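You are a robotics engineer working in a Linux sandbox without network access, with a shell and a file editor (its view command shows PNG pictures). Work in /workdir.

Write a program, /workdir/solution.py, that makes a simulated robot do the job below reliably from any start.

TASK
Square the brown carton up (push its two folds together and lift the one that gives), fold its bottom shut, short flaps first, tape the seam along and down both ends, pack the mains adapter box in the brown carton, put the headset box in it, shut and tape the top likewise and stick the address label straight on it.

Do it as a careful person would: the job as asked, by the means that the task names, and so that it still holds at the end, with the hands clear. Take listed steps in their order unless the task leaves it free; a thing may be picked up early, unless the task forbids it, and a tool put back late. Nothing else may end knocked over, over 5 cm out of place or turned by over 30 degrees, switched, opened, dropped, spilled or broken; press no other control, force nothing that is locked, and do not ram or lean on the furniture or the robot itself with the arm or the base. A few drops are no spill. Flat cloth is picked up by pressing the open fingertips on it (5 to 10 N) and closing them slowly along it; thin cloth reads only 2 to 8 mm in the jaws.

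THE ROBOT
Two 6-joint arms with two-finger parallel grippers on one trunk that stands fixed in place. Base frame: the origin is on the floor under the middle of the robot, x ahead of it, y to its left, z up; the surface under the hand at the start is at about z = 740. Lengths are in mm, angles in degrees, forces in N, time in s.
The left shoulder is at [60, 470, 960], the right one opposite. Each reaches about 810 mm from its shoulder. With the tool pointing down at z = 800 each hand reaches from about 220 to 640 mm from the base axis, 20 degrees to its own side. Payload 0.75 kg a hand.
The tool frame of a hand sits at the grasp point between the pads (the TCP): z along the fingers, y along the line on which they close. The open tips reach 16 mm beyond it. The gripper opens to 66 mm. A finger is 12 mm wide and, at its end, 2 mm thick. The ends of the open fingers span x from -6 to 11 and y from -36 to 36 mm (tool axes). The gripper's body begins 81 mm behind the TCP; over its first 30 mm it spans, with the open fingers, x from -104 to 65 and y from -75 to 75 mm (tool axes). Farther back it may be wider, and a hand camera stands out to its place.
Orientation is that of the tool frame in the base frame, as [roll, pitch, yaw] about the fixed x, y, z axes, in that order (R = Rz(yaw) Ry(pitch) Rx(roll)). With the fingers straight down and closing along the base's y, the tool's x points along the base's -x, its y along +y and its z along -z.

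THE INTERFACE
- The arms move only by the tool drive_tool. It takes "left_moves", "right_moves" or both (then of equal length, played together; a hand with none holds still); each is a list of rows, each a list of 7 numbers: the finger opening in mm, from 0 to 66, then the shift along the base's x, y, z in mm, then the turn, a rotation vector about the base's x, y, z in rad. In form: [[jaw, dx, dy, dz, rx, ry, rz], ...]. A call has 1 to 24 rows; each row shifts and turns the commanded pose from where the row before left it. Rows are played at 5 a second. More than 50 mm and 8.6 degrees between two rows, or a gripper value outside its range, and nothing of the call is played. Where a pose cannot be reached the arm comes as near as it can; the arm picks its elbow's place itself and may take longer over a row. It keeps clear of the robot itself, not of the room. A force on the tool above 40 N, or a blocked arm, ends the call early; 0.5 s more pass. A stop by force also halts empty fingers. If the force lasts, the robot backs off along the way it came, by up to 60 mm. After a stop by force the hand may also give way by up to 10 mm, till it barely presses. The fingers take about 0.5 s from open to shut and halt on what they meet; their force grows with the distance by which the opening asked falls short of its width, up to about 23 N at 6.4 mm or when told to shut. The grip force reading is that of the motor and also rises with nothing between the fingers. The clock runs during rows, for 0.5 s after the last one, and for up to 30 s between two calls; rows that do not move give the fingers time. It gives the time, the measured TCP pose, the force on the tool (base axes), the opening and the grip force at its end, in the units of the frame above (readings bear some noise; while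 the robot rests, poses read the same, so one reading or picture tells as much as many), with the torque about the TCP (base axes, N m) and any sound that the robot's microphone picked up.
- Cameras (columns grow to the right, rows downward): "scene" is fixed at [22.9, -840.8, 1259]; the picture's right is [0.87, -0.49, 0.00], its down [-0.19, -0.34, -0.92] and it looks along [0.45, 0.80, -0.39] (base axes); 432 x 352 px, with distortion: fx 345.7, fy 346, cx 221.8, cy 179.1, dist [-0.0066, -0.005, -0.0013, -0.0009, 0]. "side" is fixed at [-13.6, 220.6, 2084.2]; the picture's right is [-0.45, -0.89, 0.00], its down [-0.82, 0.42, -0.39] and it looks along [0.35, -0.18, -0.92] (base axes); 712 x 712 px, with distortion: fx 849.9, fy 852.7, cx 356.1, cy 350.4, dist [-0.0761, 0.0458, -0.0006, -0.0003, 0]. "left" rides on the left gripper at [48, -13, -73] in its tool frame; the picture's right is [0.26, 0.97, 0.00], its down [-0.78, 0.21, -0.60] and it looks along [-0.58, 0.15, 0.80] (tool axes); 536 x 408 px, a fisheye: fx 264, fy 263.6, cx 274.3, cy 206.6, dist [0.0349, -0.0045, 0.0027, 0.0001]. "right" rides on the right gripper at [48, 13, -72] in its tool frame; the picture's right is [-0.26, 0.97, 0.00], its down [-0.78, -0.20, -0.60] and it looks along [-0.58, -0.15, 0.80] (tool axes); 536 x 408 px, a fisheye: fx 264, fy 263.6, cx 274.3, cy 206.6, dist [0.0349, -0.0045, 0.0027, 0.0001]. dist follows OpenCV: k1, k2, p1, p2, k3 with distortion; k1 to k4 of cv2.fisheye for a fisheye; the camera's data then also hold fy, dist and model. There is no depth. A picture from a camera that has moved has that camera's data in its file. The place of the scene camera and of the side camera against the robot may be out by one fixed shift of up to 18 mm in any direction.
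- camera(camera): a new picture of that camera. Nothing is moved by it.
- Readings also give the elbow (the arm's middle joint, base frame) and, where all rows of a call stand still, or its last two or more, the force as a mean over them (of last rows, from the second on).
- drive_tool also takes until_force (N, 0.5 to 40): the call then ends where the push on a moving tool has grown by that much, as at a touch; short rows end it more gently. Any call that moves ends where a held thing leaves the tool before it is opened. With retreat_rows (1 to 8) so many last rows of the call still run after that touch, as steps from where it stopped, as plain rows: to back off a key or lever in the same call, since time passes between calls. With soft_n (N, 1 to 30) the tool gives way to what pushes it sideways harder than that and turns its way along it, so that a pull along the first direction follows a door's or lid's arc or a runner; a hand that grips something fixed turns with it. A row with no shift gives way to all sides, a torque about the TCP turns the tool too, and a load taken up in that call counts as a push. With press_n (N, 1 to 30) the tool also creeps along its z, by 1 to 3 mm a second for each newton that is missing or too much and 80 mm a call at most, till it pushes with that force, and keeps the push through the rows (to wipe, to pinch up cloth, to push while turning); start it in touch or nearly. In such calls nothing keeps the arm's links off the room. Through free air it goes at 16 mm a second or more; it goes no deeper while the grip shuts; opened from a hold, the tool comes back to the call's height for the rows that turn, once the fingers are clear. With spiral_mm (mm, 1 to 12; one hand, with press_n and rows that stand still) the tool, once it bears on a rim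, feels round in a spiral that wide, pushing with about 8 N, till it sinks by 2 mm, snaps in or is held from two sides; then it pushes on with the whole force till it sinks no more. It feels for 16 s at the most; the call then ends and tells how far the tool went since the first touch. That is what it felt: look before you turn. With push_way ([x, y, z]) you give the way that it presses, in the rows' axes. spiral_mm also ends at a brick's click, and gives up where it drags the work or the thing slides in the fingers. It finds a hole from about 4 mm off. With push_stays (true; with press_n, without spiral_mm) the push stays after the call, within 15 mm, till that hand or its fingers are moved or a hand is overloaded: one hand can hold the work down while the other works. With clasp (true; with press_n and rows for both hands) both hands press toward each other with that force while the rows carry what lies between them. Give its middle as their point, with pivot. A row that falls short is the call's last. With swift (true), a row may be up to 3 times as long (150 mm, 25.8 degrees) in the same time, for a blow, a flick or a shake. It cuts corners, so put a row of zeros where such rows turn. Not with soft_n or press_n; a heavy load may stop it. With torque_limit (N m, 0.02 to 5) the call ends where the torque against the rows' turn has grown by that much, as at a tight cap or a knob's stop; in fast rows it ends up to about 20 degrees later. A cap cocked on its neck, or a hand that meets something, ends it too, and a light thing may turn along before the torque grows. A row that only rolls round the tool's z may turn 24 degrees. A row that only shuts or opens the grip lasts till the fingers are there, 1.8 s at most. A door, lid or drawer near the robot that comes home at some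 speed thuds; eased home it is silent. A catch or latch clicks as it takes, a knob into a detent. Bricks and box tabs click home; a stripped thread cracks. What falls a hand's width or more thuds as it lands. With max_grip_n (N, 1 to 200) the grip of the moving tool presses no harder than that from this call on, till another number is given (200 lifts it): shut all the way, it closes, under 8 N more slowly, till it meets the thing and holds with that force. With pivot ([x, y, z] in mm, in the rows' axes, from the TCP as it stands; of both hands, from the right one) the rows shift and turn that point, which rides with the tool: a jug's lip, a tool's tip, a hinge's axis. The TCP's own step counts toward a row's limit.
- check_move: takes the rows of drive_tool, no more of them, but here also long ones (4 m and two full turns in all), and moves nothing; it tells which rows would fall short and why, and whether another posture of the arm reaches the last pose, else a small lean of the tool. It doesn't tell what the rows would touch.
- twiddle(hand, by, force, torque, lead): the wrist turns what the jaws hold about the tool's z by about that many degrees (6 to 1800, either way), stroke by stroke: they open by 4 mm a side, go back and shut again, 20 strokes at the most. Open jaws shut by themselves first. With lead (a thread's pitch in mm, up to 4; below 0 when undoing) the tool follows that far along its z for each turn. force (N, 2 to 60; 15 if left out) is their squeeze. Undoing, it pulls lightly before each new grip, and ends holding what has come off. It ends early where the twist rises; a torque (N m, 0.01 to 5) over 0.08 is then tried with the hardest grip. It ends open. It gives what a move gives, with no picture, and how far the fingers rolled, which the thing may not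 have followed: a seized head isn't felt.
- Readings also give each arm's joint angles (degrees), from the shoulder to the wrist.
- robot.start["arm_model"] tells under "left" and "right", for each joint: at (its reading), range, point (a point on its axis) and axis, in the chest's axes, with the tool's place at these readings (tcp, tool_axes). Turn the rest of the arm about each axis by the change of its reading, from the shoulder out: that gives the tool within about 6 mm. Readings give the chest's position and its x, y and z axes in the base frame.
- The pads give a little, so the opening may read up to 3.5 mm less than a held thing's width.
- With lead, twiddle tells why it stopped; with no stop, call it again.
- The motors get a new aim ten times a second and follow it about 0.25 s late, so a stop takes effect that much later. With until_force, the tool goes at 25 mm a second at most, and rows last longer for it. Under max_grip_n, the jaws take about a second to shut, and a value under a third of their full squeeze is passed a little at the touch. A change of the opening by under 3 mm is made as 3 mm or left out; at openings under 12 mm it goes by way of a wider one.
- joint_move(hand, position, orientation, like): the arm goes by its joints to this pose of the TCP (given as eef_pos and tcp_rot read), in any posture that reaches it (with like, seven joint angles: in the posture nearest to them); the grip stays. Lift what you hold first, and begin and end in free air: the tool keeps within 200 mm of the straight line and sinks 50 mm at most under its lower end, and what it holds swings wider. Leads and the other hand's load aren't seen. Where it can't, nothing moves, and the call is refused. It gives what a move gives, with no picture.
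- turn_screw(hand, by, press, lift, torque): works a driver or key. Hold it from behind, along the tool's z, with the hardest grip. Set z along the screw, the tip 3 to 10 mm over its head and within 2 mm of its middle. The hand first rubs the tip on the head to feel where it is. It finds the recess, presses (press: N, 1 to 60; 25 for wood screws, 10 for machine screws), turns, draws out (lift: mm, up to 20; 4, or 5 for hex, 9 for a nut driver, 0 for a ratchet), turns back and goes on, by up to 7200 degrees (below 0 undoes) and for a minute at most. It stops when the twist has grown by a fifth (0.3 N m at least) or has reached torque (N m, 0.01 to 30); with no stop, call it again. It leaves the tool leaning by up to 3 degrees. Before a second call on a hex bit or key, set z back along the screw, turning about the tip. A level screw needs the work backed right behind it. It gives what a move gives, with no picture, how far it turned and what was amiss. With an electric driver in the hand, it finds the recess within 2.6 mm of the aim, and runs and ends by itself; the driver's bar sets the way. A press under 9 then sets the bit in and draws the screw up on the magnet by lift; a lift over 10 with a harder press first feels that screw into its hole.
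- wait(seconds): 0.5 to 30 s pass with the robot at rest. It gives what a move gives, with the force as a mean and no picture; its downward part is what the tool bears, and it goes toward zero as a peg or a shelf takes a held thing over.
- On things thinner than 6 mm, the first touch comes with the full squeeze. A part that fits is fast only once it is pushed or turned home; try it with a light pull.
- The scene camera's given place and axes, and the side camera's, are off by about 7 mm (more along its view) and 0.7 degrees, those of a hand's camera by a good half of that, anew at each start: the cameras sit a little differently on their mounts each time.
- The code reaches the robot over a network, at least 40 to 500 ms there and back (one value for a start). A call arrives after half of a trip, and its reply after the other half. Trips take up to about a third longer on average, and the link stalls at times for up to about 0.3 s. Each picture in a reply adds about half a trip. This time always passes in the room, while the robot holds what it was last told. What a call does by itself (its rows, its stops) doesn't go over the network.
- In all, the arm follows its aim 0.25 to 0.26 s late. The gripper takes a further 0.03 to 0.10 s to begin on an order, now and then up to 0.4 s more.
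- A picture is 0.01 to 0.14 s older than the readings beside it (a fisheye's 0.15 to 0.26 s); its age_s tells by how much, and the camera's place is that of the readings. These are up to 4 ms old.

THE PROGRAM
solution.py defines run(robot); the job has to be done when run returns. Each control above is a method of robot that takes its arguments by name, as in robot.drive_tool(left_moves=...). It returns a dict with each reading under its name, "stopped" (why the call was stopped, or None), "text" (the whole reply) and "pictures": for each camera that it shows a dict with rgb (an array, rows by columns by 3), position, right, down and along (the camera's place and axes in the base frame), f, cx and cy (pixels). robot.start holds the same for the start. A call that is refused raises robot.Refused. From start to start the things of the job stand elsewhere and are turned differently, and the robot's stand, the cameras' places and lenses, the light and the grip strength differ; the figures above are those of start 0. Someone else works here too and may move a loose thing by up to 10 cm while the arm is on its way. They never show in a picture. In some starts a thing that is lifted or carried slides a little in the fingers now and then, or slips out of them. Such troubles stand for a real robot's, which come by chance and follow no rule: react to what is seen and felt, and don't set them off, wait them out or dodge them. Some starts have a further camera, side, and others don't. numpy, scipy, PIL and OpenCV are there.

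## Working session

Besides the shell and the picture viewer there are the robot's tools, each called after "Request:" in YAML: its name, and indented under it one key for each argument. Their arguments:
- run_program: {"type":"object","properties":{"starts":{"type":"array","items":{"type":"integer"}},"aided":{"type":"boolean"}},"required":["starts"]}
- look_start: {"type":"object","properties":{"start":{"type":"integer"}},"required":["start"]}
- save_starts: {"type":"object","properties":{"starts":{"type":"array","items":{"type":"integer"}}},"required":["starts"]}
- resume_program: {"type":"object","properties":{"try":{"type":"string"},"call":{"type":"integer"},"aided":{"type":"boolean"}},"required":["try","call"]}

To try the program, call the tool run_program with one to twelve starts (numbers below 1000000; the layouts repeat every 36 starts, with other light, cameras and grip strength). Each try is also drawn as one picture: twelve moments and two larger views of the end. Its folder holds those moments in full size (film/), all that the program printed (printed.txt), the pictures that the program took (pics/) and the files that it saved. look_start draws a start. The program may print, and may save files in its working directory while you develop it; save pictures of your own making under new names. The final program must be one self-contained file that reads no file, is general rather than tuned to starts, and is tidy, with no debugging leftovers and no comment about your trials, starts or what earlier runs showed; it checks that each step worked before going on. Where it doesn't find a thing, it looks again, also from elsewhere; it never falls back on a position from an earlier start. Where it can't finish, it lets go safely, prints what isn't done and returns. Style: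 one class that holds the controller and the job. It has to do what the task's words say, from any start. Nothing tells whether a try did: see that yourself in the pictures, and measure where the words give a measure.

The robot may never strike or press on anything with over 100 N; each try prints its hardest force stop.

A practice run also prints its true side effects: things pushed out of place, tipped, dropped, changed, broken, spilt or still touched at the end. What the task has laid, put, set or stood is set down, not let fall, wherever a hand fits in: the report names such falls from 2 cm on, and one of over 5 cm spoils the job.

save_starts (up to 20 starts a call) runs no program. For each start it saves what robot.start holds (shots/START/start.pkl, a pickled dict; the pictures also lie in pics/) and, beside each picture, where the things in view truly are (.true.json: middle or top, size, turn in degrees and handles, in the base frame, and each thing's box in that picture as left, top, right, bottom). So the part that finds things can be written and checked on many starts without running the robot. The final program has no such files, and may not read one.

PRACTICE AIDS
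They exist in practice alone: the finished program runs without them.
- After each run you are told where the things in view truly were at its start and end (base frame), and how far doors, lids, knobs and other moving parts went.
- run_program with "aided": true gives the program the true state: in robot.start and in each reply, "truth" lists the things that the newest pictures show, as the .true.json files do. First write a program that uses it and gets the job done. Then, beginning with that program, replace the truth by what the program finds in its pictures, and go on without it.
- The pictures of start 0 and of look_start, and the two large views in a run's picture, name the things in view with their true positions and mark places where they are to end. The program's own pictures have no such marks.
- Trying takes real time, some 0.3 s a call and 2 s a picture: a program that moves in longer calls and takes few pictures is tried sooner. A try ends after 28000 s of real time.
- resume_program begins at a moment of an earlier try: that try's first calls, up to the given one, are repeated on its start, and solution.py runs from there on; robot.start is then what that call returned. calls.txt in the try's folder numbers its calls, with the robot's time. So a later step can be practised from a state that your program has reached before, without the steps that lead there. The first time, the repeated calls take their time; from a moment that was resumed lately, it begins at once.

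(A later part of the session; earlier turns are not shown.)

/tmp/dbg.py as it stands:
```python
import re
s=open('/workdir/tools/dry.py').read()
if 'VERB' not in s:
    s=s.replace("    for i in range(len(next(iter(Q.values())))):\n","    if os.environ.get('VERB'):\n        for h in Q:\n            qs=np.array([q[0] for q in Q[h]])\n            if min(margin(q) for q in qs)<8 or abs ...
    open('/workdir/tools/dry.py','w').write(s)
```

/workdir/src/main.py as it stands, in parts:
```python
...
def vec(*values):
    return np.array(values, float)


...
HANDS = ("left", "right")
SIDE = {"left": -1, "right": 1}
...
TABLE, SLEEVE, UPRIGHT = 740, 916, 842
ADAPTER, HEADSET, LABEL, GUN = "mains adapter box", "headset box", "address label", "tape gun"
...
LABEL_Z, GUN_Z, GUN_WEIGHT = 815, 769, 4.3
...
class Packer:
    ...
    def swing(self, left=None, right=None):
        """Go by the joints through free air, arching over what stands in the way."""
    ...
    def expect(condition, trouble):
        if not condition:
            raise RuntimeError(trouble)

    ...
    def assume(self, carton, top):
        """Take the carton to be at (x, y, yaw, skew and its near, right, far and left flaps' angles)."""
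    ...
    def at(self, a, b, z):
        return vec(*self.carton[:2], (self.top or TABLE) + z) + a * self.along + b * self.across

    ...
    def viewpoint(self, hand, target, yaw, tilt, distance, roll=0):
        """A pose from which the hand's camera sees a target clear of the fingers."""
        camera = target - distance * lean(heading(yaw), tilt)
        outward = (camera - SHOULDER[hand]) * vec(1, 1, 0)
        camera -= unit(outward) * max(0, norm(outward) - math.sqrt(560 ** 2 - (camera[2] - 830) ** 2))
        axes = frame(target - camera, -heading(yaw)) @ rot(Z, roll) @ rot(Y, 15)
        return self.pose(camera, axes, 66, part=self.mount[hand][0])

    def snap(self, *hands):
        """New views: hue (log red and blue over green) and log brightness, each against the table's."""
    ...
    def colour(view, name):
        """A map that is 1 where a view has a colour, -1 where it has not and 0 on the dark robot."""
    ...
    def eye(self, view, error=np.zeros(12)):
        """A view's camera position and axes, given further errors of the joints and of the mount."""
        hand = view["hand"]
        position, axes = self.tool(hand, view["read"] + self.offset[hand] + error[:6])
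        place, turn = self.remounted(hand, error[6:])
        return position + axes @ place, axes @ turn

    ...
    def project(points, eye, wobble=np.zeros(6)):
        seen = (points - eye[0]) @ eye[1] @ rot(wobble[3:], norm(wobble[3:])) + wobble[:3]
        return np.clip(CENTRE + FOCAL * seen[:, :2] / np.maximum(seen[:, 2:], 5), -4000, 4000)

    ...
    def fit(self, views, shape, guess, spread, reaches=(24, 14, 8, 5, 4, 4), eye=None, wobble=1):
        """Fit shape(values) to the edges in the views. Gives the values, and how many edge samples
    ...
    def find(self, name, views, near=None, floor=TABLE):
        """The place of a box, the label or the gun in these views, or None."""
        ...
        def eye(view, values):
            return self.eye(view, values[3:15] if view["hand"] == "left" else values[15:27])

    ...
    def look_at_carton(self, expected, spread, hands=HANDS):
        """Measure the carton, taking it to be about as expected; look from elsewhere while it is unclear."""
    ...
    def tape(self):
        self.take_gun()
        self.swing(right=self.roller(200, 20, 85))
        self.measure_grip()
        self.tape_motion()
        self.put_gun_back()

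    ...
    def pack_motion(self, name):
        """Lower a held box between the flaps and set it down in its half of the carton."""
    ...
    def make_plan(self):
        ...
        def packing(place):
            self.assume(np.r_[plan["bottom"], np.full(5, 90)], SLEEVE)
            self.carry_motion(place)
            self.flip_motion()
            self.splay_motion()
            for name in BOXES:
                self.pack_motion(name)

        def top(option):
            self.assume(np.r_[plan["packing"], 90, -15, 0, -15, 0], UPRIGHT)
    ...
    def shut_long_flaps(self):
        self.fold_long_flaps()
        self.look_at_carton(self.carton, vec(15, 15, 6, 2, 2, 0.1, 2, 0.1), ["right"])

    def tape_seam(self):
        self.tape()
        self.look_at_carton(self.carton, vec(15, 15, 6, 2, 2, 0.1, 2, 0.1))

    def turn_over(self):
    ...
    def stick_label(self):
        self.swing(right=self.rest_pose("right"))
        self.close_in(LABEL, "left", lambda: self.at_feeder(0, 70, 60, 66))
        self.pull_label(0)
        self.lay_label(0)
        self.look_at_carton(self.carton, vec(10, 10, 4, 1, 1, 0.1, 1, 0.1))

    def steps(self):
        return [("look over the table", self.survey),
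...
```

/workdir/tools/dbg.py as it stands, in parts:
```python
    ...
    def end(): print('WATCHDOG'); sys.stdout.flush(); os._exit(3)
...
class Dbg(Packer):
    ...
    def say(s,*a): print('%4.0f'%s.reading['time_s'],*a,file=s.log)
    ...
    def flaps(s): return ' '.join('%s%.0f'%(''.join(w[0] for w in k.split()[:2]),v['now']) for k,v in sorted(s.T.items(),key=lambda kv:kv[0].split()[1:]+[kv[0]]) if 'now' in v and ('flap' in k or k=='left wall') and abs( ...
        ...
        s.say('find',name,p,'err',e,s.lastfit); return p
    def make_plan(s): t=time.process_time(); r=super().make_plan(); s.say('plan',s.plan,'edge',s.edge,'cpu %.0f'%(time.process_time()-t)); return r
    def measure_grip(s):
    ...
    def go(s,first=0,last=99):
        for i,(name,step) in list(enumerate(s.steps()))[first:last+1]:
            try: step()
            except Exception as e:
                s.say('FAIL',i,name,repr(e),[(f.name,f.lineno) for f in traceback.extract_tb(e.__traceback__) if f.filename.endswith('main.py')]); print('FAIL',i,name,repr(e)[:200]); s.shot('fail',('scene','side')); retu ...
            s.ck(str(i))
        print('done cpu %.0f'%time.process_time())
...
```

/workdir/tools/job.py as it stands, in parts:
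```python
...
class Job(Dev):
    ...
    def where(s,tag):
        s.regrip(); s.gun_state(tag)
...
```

```bash
cd /workdir; python3 - <<'E'
p='src/main.py'; t=open(p).read()
t=t.replace('''    def tape_seam(self):
        self.tape()
        self.look_at_carton(self.carton, vec(15, 15, 6, 2, 2, 0.1, 2, 0.1))
''','''    def tape_tint(self, views, points, aside):
        """How much more orange the carton is at each of some points than to both sides of it."""
        tints = []
        for view in views:
            orange = cv2.blur(view["hue"][0] - view["hue"][1], (3, 3))
            card = np.where(self.colour(view, "card") > 0.5, orange, np.nan).astype(np.float32)
            pixels = np.array([self.project(points + shift, self.eye(view)) for shift in (0, aside, -aside)])
            seen = cv2.remap(card, pixels.astype(np.float32), None, cv2.INTER_NEAREST, borderValue=np.nan)
            tints.append(seen[0] - np.fmin(seen[1], seen[2]))
        return np.fmax.reduce(tints)

    def inspect_tape(self):
        """Look at both ends. Gives the tape's tint along the seam and down the left and right end."""
        self.swing(*(self.viewpoint(hand, self.at(80 * SIDE[hand], 0, -15), self.carton[2] + turn, 50, 330)
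                     for hand, turn in zip(HANDS, (0, 150))))
        views = self.snap(*HANDS)
        carton, agree, share = self.fit(views, self.carton_shape, self.carton, vec(15, 15, 6, 2, 2, 0.1, 2, 0.1))
        self.expect(agree > 80 and share > 0.7, "the taped carton does not look as it should")
        self.assume(carton, self.top)
        seam = self.tape_tint(views, np.array([self.at(a, 0, 5) for a in range(-100, 101, 10)]), 45 * self.across)
        return [seam] + [self.tape_tint([view], np.array([self.at(side * 113.5, 0, -z) for z in range(5, 86, 5)]),
                                        45 * self.across) for view, side in zip(views, (-1, 1))]

    def tape_seam(self):
        self.tape()
        self.inspect_tape()
''')
t=t.replace('''        self.pack_motion(name)
        self.look_at_carton(self.carton, vec(10''','''        self.pack_motion(name)
        self.find(name, self.snap("left"), np.r_[self.at(48 if name == ADAPTER else -56, 0, 0)[:2], self.carton[2]], TABLE + 7)
        self.look_at_carton(self.carton, vec(10''')
t=t.replace('''        self.look_at_carton(self.carton, vec(10, 10, 4, 1, 1, 0.1, 1, 0.1))

    def steps''','''        views = self.look_at_carton(self.carton, vec(10, 10, 4, 1, 1, 0.1, 1, 0.1))
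        self.find(LABEL, views, np.r_[self.at(0, -30, 0)[:2], self.carton[2]], TABLE + UPRIGHT + 5 - LABEL_Z)

    def steps''')
t=t.replace("""        self.look_at_carton(self.carton, vec(15, 15, 6, 2, 2, 0.1, 2, 0.1), ["right"])""","""        self.look_at_carton(self.carton, vec(15, 15, 6, 2, 10, 0.1, 10, 0.1), ["right"])""")
open(p,'w').write(t)
p='tools/dbg.py'; t=open(p).read()
t=t.replace("    def make_plan(s):","""    def inspect_tape(s):
        r=super().inspect_tape(); s.say('tape',*[''.join('?' if x!=x else str(int(np.clip(x*20+.5,0,9))) for x in a) for a in r],s.flaps(),s.lastfit); return r
    def make_plan(s):""")
open(p,'w').write(t)
E
cat > solution.py <<'E'
import sys; sys.path.insert(0,'/workdir/tools')
from dbg import *
def run(robot):
    Dbg(robot,1500).go()
E
```

```text
(no output)
```

Request:
run_program:
  starts: [17,0,12,31]
  aided: true

```text
start 17: the program ran to its end; ended at 453 s after 197 calls; force stops 0; side effects: mo carton back top is still touched; mo carton front top is still touched; picture: runs/080_start17/film.png
truly, at the start (base frame, mm): brown carton middle [366.0, 0.0, 742.0], turned -90.0 degrees; mains adapter box middle [370.0, 208.0, 758.0], turned -178.0 degrees; brown carton inside top [321.0, 0.0, 818.0], turned -90.0 degrees; headset box middle [370.0, 327.0, 756.0], turned 116.0 degrees; address label middle [481.0, 255.0, 815.0], turned -90.0 degrees; brown carton front bottom flap middle [277.0, 0.0, 742.0], turned to 0.0 degrees (shut 90.0, open 0.0); brown carton left bottom flap middle [281.0, 35.0, 748.0], turned to 0.0 degrees (shut 90.0, open 0.0); brown carton left wall middle [366.0, 35.0, 748.0], turned to 2.0 degrees (shut 90.0, open 0.0); brown carton back bottom flap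 middle [277.0, -150.0, 751.0], turned to 0.0 degrees (shut 90.0, open 0.0); brown carton back wall middle [366.0, -150.0, 751.0], turned to 178.0 degrees (shut 90.0, open 0.0); brown carton left top flap middle [451.0, 35.0, 748.0], turned to 0.0 degrees (shut 90.0, open 0.0); brown carton front top flap middle [455.0, 0.0, 742.0], turned to 0.0 degrees (shut 90.0, open 0.0); brown carton back top flap middle [455.0, -150.0, 751.0], turned to 0.0 degrees (shut 90.0, open 0.0); label feeder middle [507.0, 255.0, 777.0], turned -90.0 degrees; blue tape gun middle [400.0, -411.0, 769.0], turned 10.0 degrees
truly, at the end (base frame, mm): brown carton middle [428.0, -3.0, 792.0], turned -88.0 degrees; mains adapter box middle [471.0, 400.0, 758.0], turned -178.0 degrees; brown carton inside top [351.0, -5.0, 748.0], turned -88.0 degrees; headset box middle [370.0, 327.0, 756.0], turned 116.0 degrees; address label middle [481.0, 255.0, 815.0], turned -90.0 degrees; brown carton back top flap middle [273.0, -2.0, 881.0], turned to -1.2 degrees (shut 90.0, open 0.0); brown carton front top flap middle [428.0, -3.0, 881.0], turned to -0.0 degrees (shut 90.0, open 0.0); brown carton back wall middle [274.0, -2.0, 792.0], turned to 87.8 degrees (shut 90.0, open 0.0); brown carton right top flap middle [354.0, -114.0, 877.0], turned to -0.1 degrees (shut 90.0, open 0.0); brown carton left top flap middle [347.0, 109.0, 877.0], turned to 0.0 degrees (shut 90.0, open 0.0); brown carton front bottom flap middle [390.0, -4.0, 742.0], turned to 90.1 degrees (shut 90.0, open 0.0); brown carton back bottom flap middle [312.0, 0.0, 742.0], turned to 90.0 degrees (shut 90.0, open 0.0); brown carton right wall middle [354.0, -114.0, 792.0], turned to 92.2 degrees (shut 90.0, open 0.0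); brown carton left wall middle [347.0, 109.0, 792.0], turned to 92.2 degrees (shut 90.0, open 0.0); brown carton right bottom flap middle [355.0, -76.0, 745.0], turned to 89.8 degrees (shut 90.0, open 0.0); brown carton left bottom flap middle [347.0, 71.0, 745.0], turned to 89.8 degrees (shut 90.0, open 0.0)
truly, parts that move: brown carton front bottom flap turns from 90 (shut) to 0 (open) degrees: 0 at the start, -4.7 to 90.3 on the way, 90.1 at the end; brown carton left bottom flap turns from 90 (shut) to 0 (open) degrees: 0 at the start, 0 to 102.1 on the way, 89.8 at the end; brown carton left wall turns from 90 (shut) to 0 (open) degrees: 2 at the start, 2 to 123 on the way, 92.2 at the end; brown carton back bottom flap turns from 90 (shut) to 0 (open) degrees: 0 at the start, -0.1 to 90.4 on the way, 90 at the end; brown carton back wall turns from 90 (shut) to 0 (open) degrees: 178 at the start, 57 to 178 on the way, 87.8 at the end; brown carton left top flap turns from 90 (shut) to 0 (open) degrees: 0 at the start, 0 to 0 on the way, 0 at the end; brown carton front top flap turns from 90 (shut) to 0 (open) degrees: 0 at the start, -3.1 to 3.3 on the way, -0 at the end; brown carton back top flap turns from 90 (shut) to 0 (open) degrees: 0 at the start, -1.6 to 5.2 on the way, -1.2 at the end
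FAIL 9 spread its top flaps RuntimeError('the left wrist would whirl round')

start 0: the program ran to its end; ended at 98 s after 63 calls; force stops 0; side effects: none; picture: runs/080_start0/film.png
truly, at the start (base frame, mm): brown carton middle [471.0, -62.0, 742.0], turned -88.0 degrees; mains adapter box middle [308.0, 115.0, 758.0], turned 91.0 degrees; brown carton inside top [427.0, -63.0, 818.0], turned -88.0 degrees; headset box middle [404.0, 240.0, 756.0], turned 153.0 degrees; address label middle [583.0, 140.0, 815.0], turned -76.0 degrees; brown carton front bottom flap middle [383.0, -65.0, 742.0], turned to 0.0 degrees (shut 90.0, open 0.0); brown carton left bottom flap middle [385.0, -30.0, 748.0], turned to 0.0 degrees (shut 90.0, open 0.0); brown carton back bottom flap middle [389.0, -215.0, 751.0], turned to 0.0 degrees (shut 90.0, open 0.0); brown carton right bottom flap middle [394.0, -250.0, 744.0], turned to -0.0 degrees (shut 90.0, open 0.0); brown carton left wall middle [470.0, -27.0, 748.0], turned to 2.0 degrees (shut 90.0, open 0.0); brown carton back wall middle [478.0, -211.0, 751.0], turned to 178.0 degrees (shut 90.0, open 0.0); brown carton right wall middle [479.0, -247.0, 744.0], turned to 2.0 degrees (shut 90.0, open 0.0); brown carton left top flap middle [555.0, -23.0, 748.0], turned to 0.0 degrees (shut 90.0, open 0.0); brown carton front top flap middle [560.0, -58.0, 742.0], turned to 0.0 degrees (shut 90.0, open 0.0); label feeder middle [608.0, 146.0, 777.0], turned -76.0 degrees; brown carton back top flap middle [566.0, -208.0, 751.0], turned to 0.0 degrees (shut 90.0, open 0.0)
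truly, at the end (base frame, mm): brown carton middle [405.0, -82.0, 742.0], turned -86.0 degrees; mains adapter box middle [305.0, 303.0, 758.0], turned 92.0 degrees; brown carton inside top [360.0, -85.0, 818.0], turned -86.0 degrees; headset box middle [404.0, 240.0, 756.0], turned 153.0 degrees; address label middle [583.0, 140.0, 815.0], turned -76.0 degrees; brown carton back bottom flap middle [326.0, -238.0, 751.0], turned to 0.1 degrees (shut 90.0, open 0.0); brown carton right bottom flap middle [332.0, -272.0, 745.0], turned to 0.3 degrees (shut 90.0, open 0.0); brown carton left bottom flap middle [317.0, -53.0, 748.0], turned to 0.1 degrees (shut 90.0, open 0.0); brown carton left wall middle [402.0, -47.0, 748.0], turned to 2.0 degrees (shut 90.0, open 0.0); brown carton back wall middle [415.0, -231.0, 751.0], turned to 178.0 degrees (shut 90.0, open 0.0); brown carton front bottom flap middle [316.0, -88.0, 742.0], turned to 0.1 degrees (shut 90.0, open 0.0); brown carton right wall middle [417.0, -267.0, 744.0], turned to 2.0 degrees (shut 90.0, open 0.0); brown carton left top flap middle [487.0, -41.0, 748.0], turned to 0.0 degrees (shut 90.0, open 0.0); brown carton front top flap middle [493.0, -76.0, 742.0], turned to 0.1 degrees (shut 90.0, open 0.0); brown carton back top flap middle [503.0, -225.0, 751.0], turned to 0.2 degrees (shut 90.0, open 0.0); brown carton right top flap middle [502.0, -261.0, 744.0], turned to -0.0 degrees (shut 90.0, open 0.0)
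truly, parts that move: brown carton front bottom flap turns from 90 (shut) to 0 (open) degrees: 0 at the start, 0 to 0.2 on the way, 0.1 at the end; brown carton left bottom flap turns from 90 (shut) to 0 (open) degrees: 0 at the start, 0 to 0.1 on the way, 0.1 at the end; brown carton back bottom flap turns from 90 (shut) to 0 (open) degrees: 0 at the start, 0 to 0.1 on the way, 0.1 at the end; brown carton right bottom flap turns from 90 (shut) to 0 (open) degrees: -0 at the start, -0 to 0.3 on the way, 0.3 at the end; brown carton left wall turns from 90 (shut) to 0 (open) degrees: 2 at the start, 2 to 2 on the way, 2 at the end; brown carton back wall turns from 90 (shut) to 0 (open) degrees: 178 at the start, 178 to 178 on the way, 178 at the end; brown carton right wall turns from 90 (shut) to 0 (open) degrees: 2 at the start, 2 to 2 on the way, 2 at the end; brown carton left top flap turns from 90 (shut) to 0 (open) degrees: 0 at the start, 0 to 0 on the way, 0 at the end
FAIL 2 open the carton RuntimeError('the walls have not parted')

start 12: the program ran to its end; ended at 96 s after 57 calls; force stops 0; side effects: mo carton is still touched; mo carton right is still touched; mo carton back is still touched; picture: runs/080_start12/film.png
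truly, at the start (base frame, mm): brown carton middle [469.0, -239.0, 742.0], turned -99.0 degrees; mains adapter box middle [393.0, 15.0, 758.0], turned 46.0 degrees; brown carton inside top [425.0, -232.0, 818.0], turned -99.0 degrees; headset box middle [401.0, 141.0, 756.0], turned 1.0 degrees; address label middle [528.0, 111.0, 815.0], turned -96.0 degrees; brown carton back wall middle [447.0, -387.0, 751.0], turned to 178.0 degrees (shut 90.0, open 0.0); brown carton back top flap middle [534.0, -400.0, 751.0], turned to 0.0 degrees (shut 90.0, open 0.0); brown carton back bottom flap middle [359.0, -373.0, 751.0], turned to 0.0 degrees (shut 90.0, open 0.0); brown carton front top flap middle [557.0, -252.0, 742.0], turned to 0.0 degrees (shut 90.0, open 0.0); brown carton left wall middle [475.0, -204.0, 748.0], turned to 2.0 degrees (shut 90.0, open 0.0); brown carton left top flap middle [559.0, -217.0, 748.0], turned to 0.0 degrees (shut 90.0, open 0.0); brown carton front bottom flap middle [382.0, -225.0, 742.0], turned to 0.0 degrees (shut 90.0, open 0.0); brown carton left bottom flap middle [391.0, -191.0, 748.0], turned to 0.0 degrees (shut 90.0, open 0.0); leaflet middle [761.0, -268.0, 873.0], turned -101.0 degrees; blue tape gun middle [457.0, -643.0, 769.0], turned -6.0 degrees; label feeder middle [554.0, 108.0, 777.0], turned -96.0 degrees
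truly, at the end (base frame, mm): brown carton middle [407.0, -204.0, 763.0], turned -99.0 degrees; mains adapter box middle [728.0, 192.0, 758.0], turned -43.0 degrees; brown carton inside top [365.0, -183.0, 838.0], turned -99.0 degrees; headset box middle [401.0, 141.0, 756.0], turned 1.0 degrees; address label middle [528.0, 111.0, 815.0], turned -96.0 degrees; brown carton right wall middle [378.0, -383.0, 800.0], turned to 2.0 degrees (shut 90.0, open 0.0); brown carton left wall middle [413.0, -169.0, 763.0], turned to 2.0 degrees (shut 90.0, open 0.0); brown carton left top flap middle [497.0, -182.0, 763.0], turned to 0.0 degrees (shut 90.0, open 0.0); brown carton back wall middle [384.0, -348.0, 800.0], turned to 178.0 degrees (shut 90.0, open 0.0); brown carton right top flap middle [462.0, -397.0, 801.0], turned to -0.0 degrees (shut 90.0, open 0.0); brown carton right bottom flap middle [294.0, -369.0, 799.0], turned to -0.0 degrees (shut 90.0, open 0.0); brown carton left bottom flap middle [329.0, -155.0, 762.0], turned to 0.0 degrees (shut 90.0, open 0.0); brown carton front top flap middle [495.0, -218.0, 764.0], turned to 0.1 degrees (shut 90.0, open 0.0); brown carton back top flap middle [471.0, -362.0, 800.0], turned to 0.0 degrees (shut 90.0, open 0.0); brown carton back bottom flap middle [296.0, -333.0, 799.0], turned to 0.0 degrees (shut 90.0, open 0.0); brown carton front bottom flap middle [320.0, -190.0, 762.0], turned to 0.2 degrees (shut 90.0, open 0.0)
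truly, parts that move: brown carton back wall turns from 90 (shut) to 0 (open) degrees: 178 at the start, 178 to 178 on the way, 178 at the end; brown carton back top flap turns from 90 (shut) to 0 (open) degrees: 0 at the start, 0 to 0 on the way, 0 at the end; brown carton back bottom flap turns from 90 (shut) to 0 (open) degrees: 0 at the start, 0 to 0 on the way, 0 at the end; brown carton front top flap turns from 90 (shut) to 0 (open) degrees: 0 at the start, 0 to 0.1 on the way, 0.1 at the end; brown carton left wall turns from 90 (shut) to 0 (open) degrees: 2 at the start, 2 to 2 on the way, 2 at the end; brown carton left top flap turns from 90 (shut) to 0 (open) degrees: 0 at the start, 0 to 0 on the way, 0 at the end; brown carton front bottom flap turns from 90 (shut) to 0 (open) degrees: 0 at the start, 0 to 0.2 on the way, 0.2 at the end; brown carton left bottom flap turns from 90 (shut) to 0 (open) degrees: 0 at the start, 0 to 0 on the way, 0 at the end
FAIL 2 open the carton RuntimeError('a move was cut short (stopped in row 2 (left hand): the arm was blocked; the commanded pose is now the measured one)')

start 31: the program ran to its end; ended at 101 s after 66 calls; force stops 0; side effects: none; picture: runs/080_start31/film.png
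truly, at the start (base frame, mm): brown carton middle [470.0, -58.0, 742.0], turned -83.0 degrees; mains adapter box middle [414.0, 166.0, 758.0], turned 102.0 degrees; brown carton inside top [426.0, -63.0, 818.0], turned -83.0 degrees; headset box middle [563.0, 151.0, 756.0], turned 61.0 degrees; address label middle [690.0, 247.0, 815.0], turned -77.0 degrees; brown carton left bottom flap middle [382.0, -33.0, 748.0], turned to 0.0 degrees (shut 90.0, open 0.0); brown carton front bottom flap middle [382.0, -68.0, 742.0], turned to 0.0 degrees (shut 90.0, open 0.0); brown carton left wall middle [466.0, -23.0, 748.0], turned to 2.0 degrees (shut 90.0, open 0.0); brown carton back bottom flap middle [400.0, -217.0, 751.0], turned to 0.0 degrees (shut 90.0, open 0.0); brown carton left top flap middle [551.0, -13.0, 748.0], turned to 0.0 degrees (shut 90.0, open 0.0); brown carton right bottom flap middle [408.0, -251.0, 744.0], turned to -0.0 degrees (shut 90.0, open 0.0); brown carton front top flap middle [559.0, -47.0, 742.0], turned to 0.0 degrees (shut 90.0, open 0.0); brown carton back wall middle [488.0, -207.0, 751.0], turned to 178.0 degrees (shut 90.0, open 0.0); label feeder middle [716.0, 253.0, 777.0], turned -77.0 degrees; brown carton right wall middle [492.0, -242.0, 744.0], turned to 2.0 degrees (shut 90.0, open 0.0)
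truly, at the end (base frame, mm): brown carton middle [476.0, -62.0, 742.0], turned -83.0 degrees; mains adapter box middle [394.0, 298.0, 758.0], turned 88.0 degrees; brown carton inside top [432.0, -67.0, 818.0], turned -83.0 degrees; headset box middle [513.0, 356.0, 756.0], turned 45.0 degrees; address label middle [690.0, 247.0, 815.0], turned -77.0 degrees; brown carton left wall middle [472.0, -27.0, 750.0], turned to 3.0 degrees (shut 90.0, open 0.0); brown carton right wall middle [498.0, -245.0, 746.0], turned to 3.0 degrees (shut 90.0, open 0.0); brown carton left top flap middle [557.0, -17.0, 750.0], turned to 0.0 degrees (shut 90.0, open 0.0); brown carton left bottom flap middle [388.0, -36.0, 750.0], turned to -0.4 degrees (shut 90.0, open 0.0); brown carton back wall middle [494.0, -210.0, 753.0], turned to 177.0 degrees (shut 90.0, open 0.0); brown carton right bottom flap middle [414.0, -255.0, 746.0], turned to -0.0 degrees (shut 90.0, open 0.0); brown carton right top flap middle [582.0, -235.0, 746.0], turned to -0.1 degrees (shut 90.0, open 0.0); brown carton front top flap middle [565.0, -51.0, 742.0], turned to 0.2 degrees (shut 90.0, open 0.0); blue tape gun middle [539.0, -453.0, 769.0], turned 31.0 degrees; brown carton front bottom flap middle [388.0, -72.0, 742.0], turned to 0.8 degrees (shut 90.0, open 0.0); brown carton back bottom flap middle [406.0, -221.0, 753.0], turned to 0.0 degrees (shut 90.0, open 0.0)
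truly, parts that move: brown carton left bottom flap turns from 90 (shut) to 0 (open) degrees: 0 at the start, -0.4 to 0 on the way, -0.4 at the end; brown carton front bottom flap turns from 90 (shut) to 0 (open) degrees: 0 at the start, 0 to 0.8 on the way, 0.8 at the end; brown carton left wall turns from 90 (shut) to 0 (open) degrees: 2 at the start, 2 to 14.3 on the way, 3 at the end; brown carton back bottom flap turns from 90 (shut) to 0 (open) degrees: 0 at the start, 0 to 0 on the way, 0 at the end; brown carton left top flap turns from 90 (shut) to 0 (open) degrees: 0 at the start, 0 to 0 on the way, 0 at the end; brown carton right bottom flap turns from 90 (shut) to 0 (open) degrees: -0 at the start, -0 to -0 on the way, -0 at the end; brown carton front top flap turns from 90 (shut) to 0 (open) degrees: 0 at the start, 0 to 0.2 on the way, 0.2 at the end; brown carton back wall turns from 90 (shut) to 0 (open) degrees: 178 at the start, 165.7 to 178 on the way, 177 at the end
FAIL 2 open the carton RuntimeError('a move was cut short (stopped in row 2 (right hand): the arm was blocked; the commanded pose is now the measured one)')
```

```bash
cd /workdir; ls; wc -l src/main.py tools/*.py
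```

```text
pics
runs
shots
solution.py
src
start0
tools
view
  1381 src/main.py
     5 tools/callat.py
    88 tools/dbg.py
   170 tools/dev.py
   144 tools/dev_old.py
    47 tools/dry.py
    21 tools/e1.py
    42 tools/e2.py
    31 tools/e3.py
    11 tools/film.py
    32 tools/geo.py
    11 tools/gun.py
   149 tools/job.py
    19 tools/kfit.py
    25 tools/layouts.py
    17 tools/lib0.py
    27 tools/mock.py
    11 tools/rect.py
    34 tools/rep.py
    35 tools/scan.py
    23 tools/servo.py
     9 tools/sh.py
    11 tools/show.py
    92 tools/sq.py
    13 tools/v.py
    12 tools/vv.py
  2460 total
```

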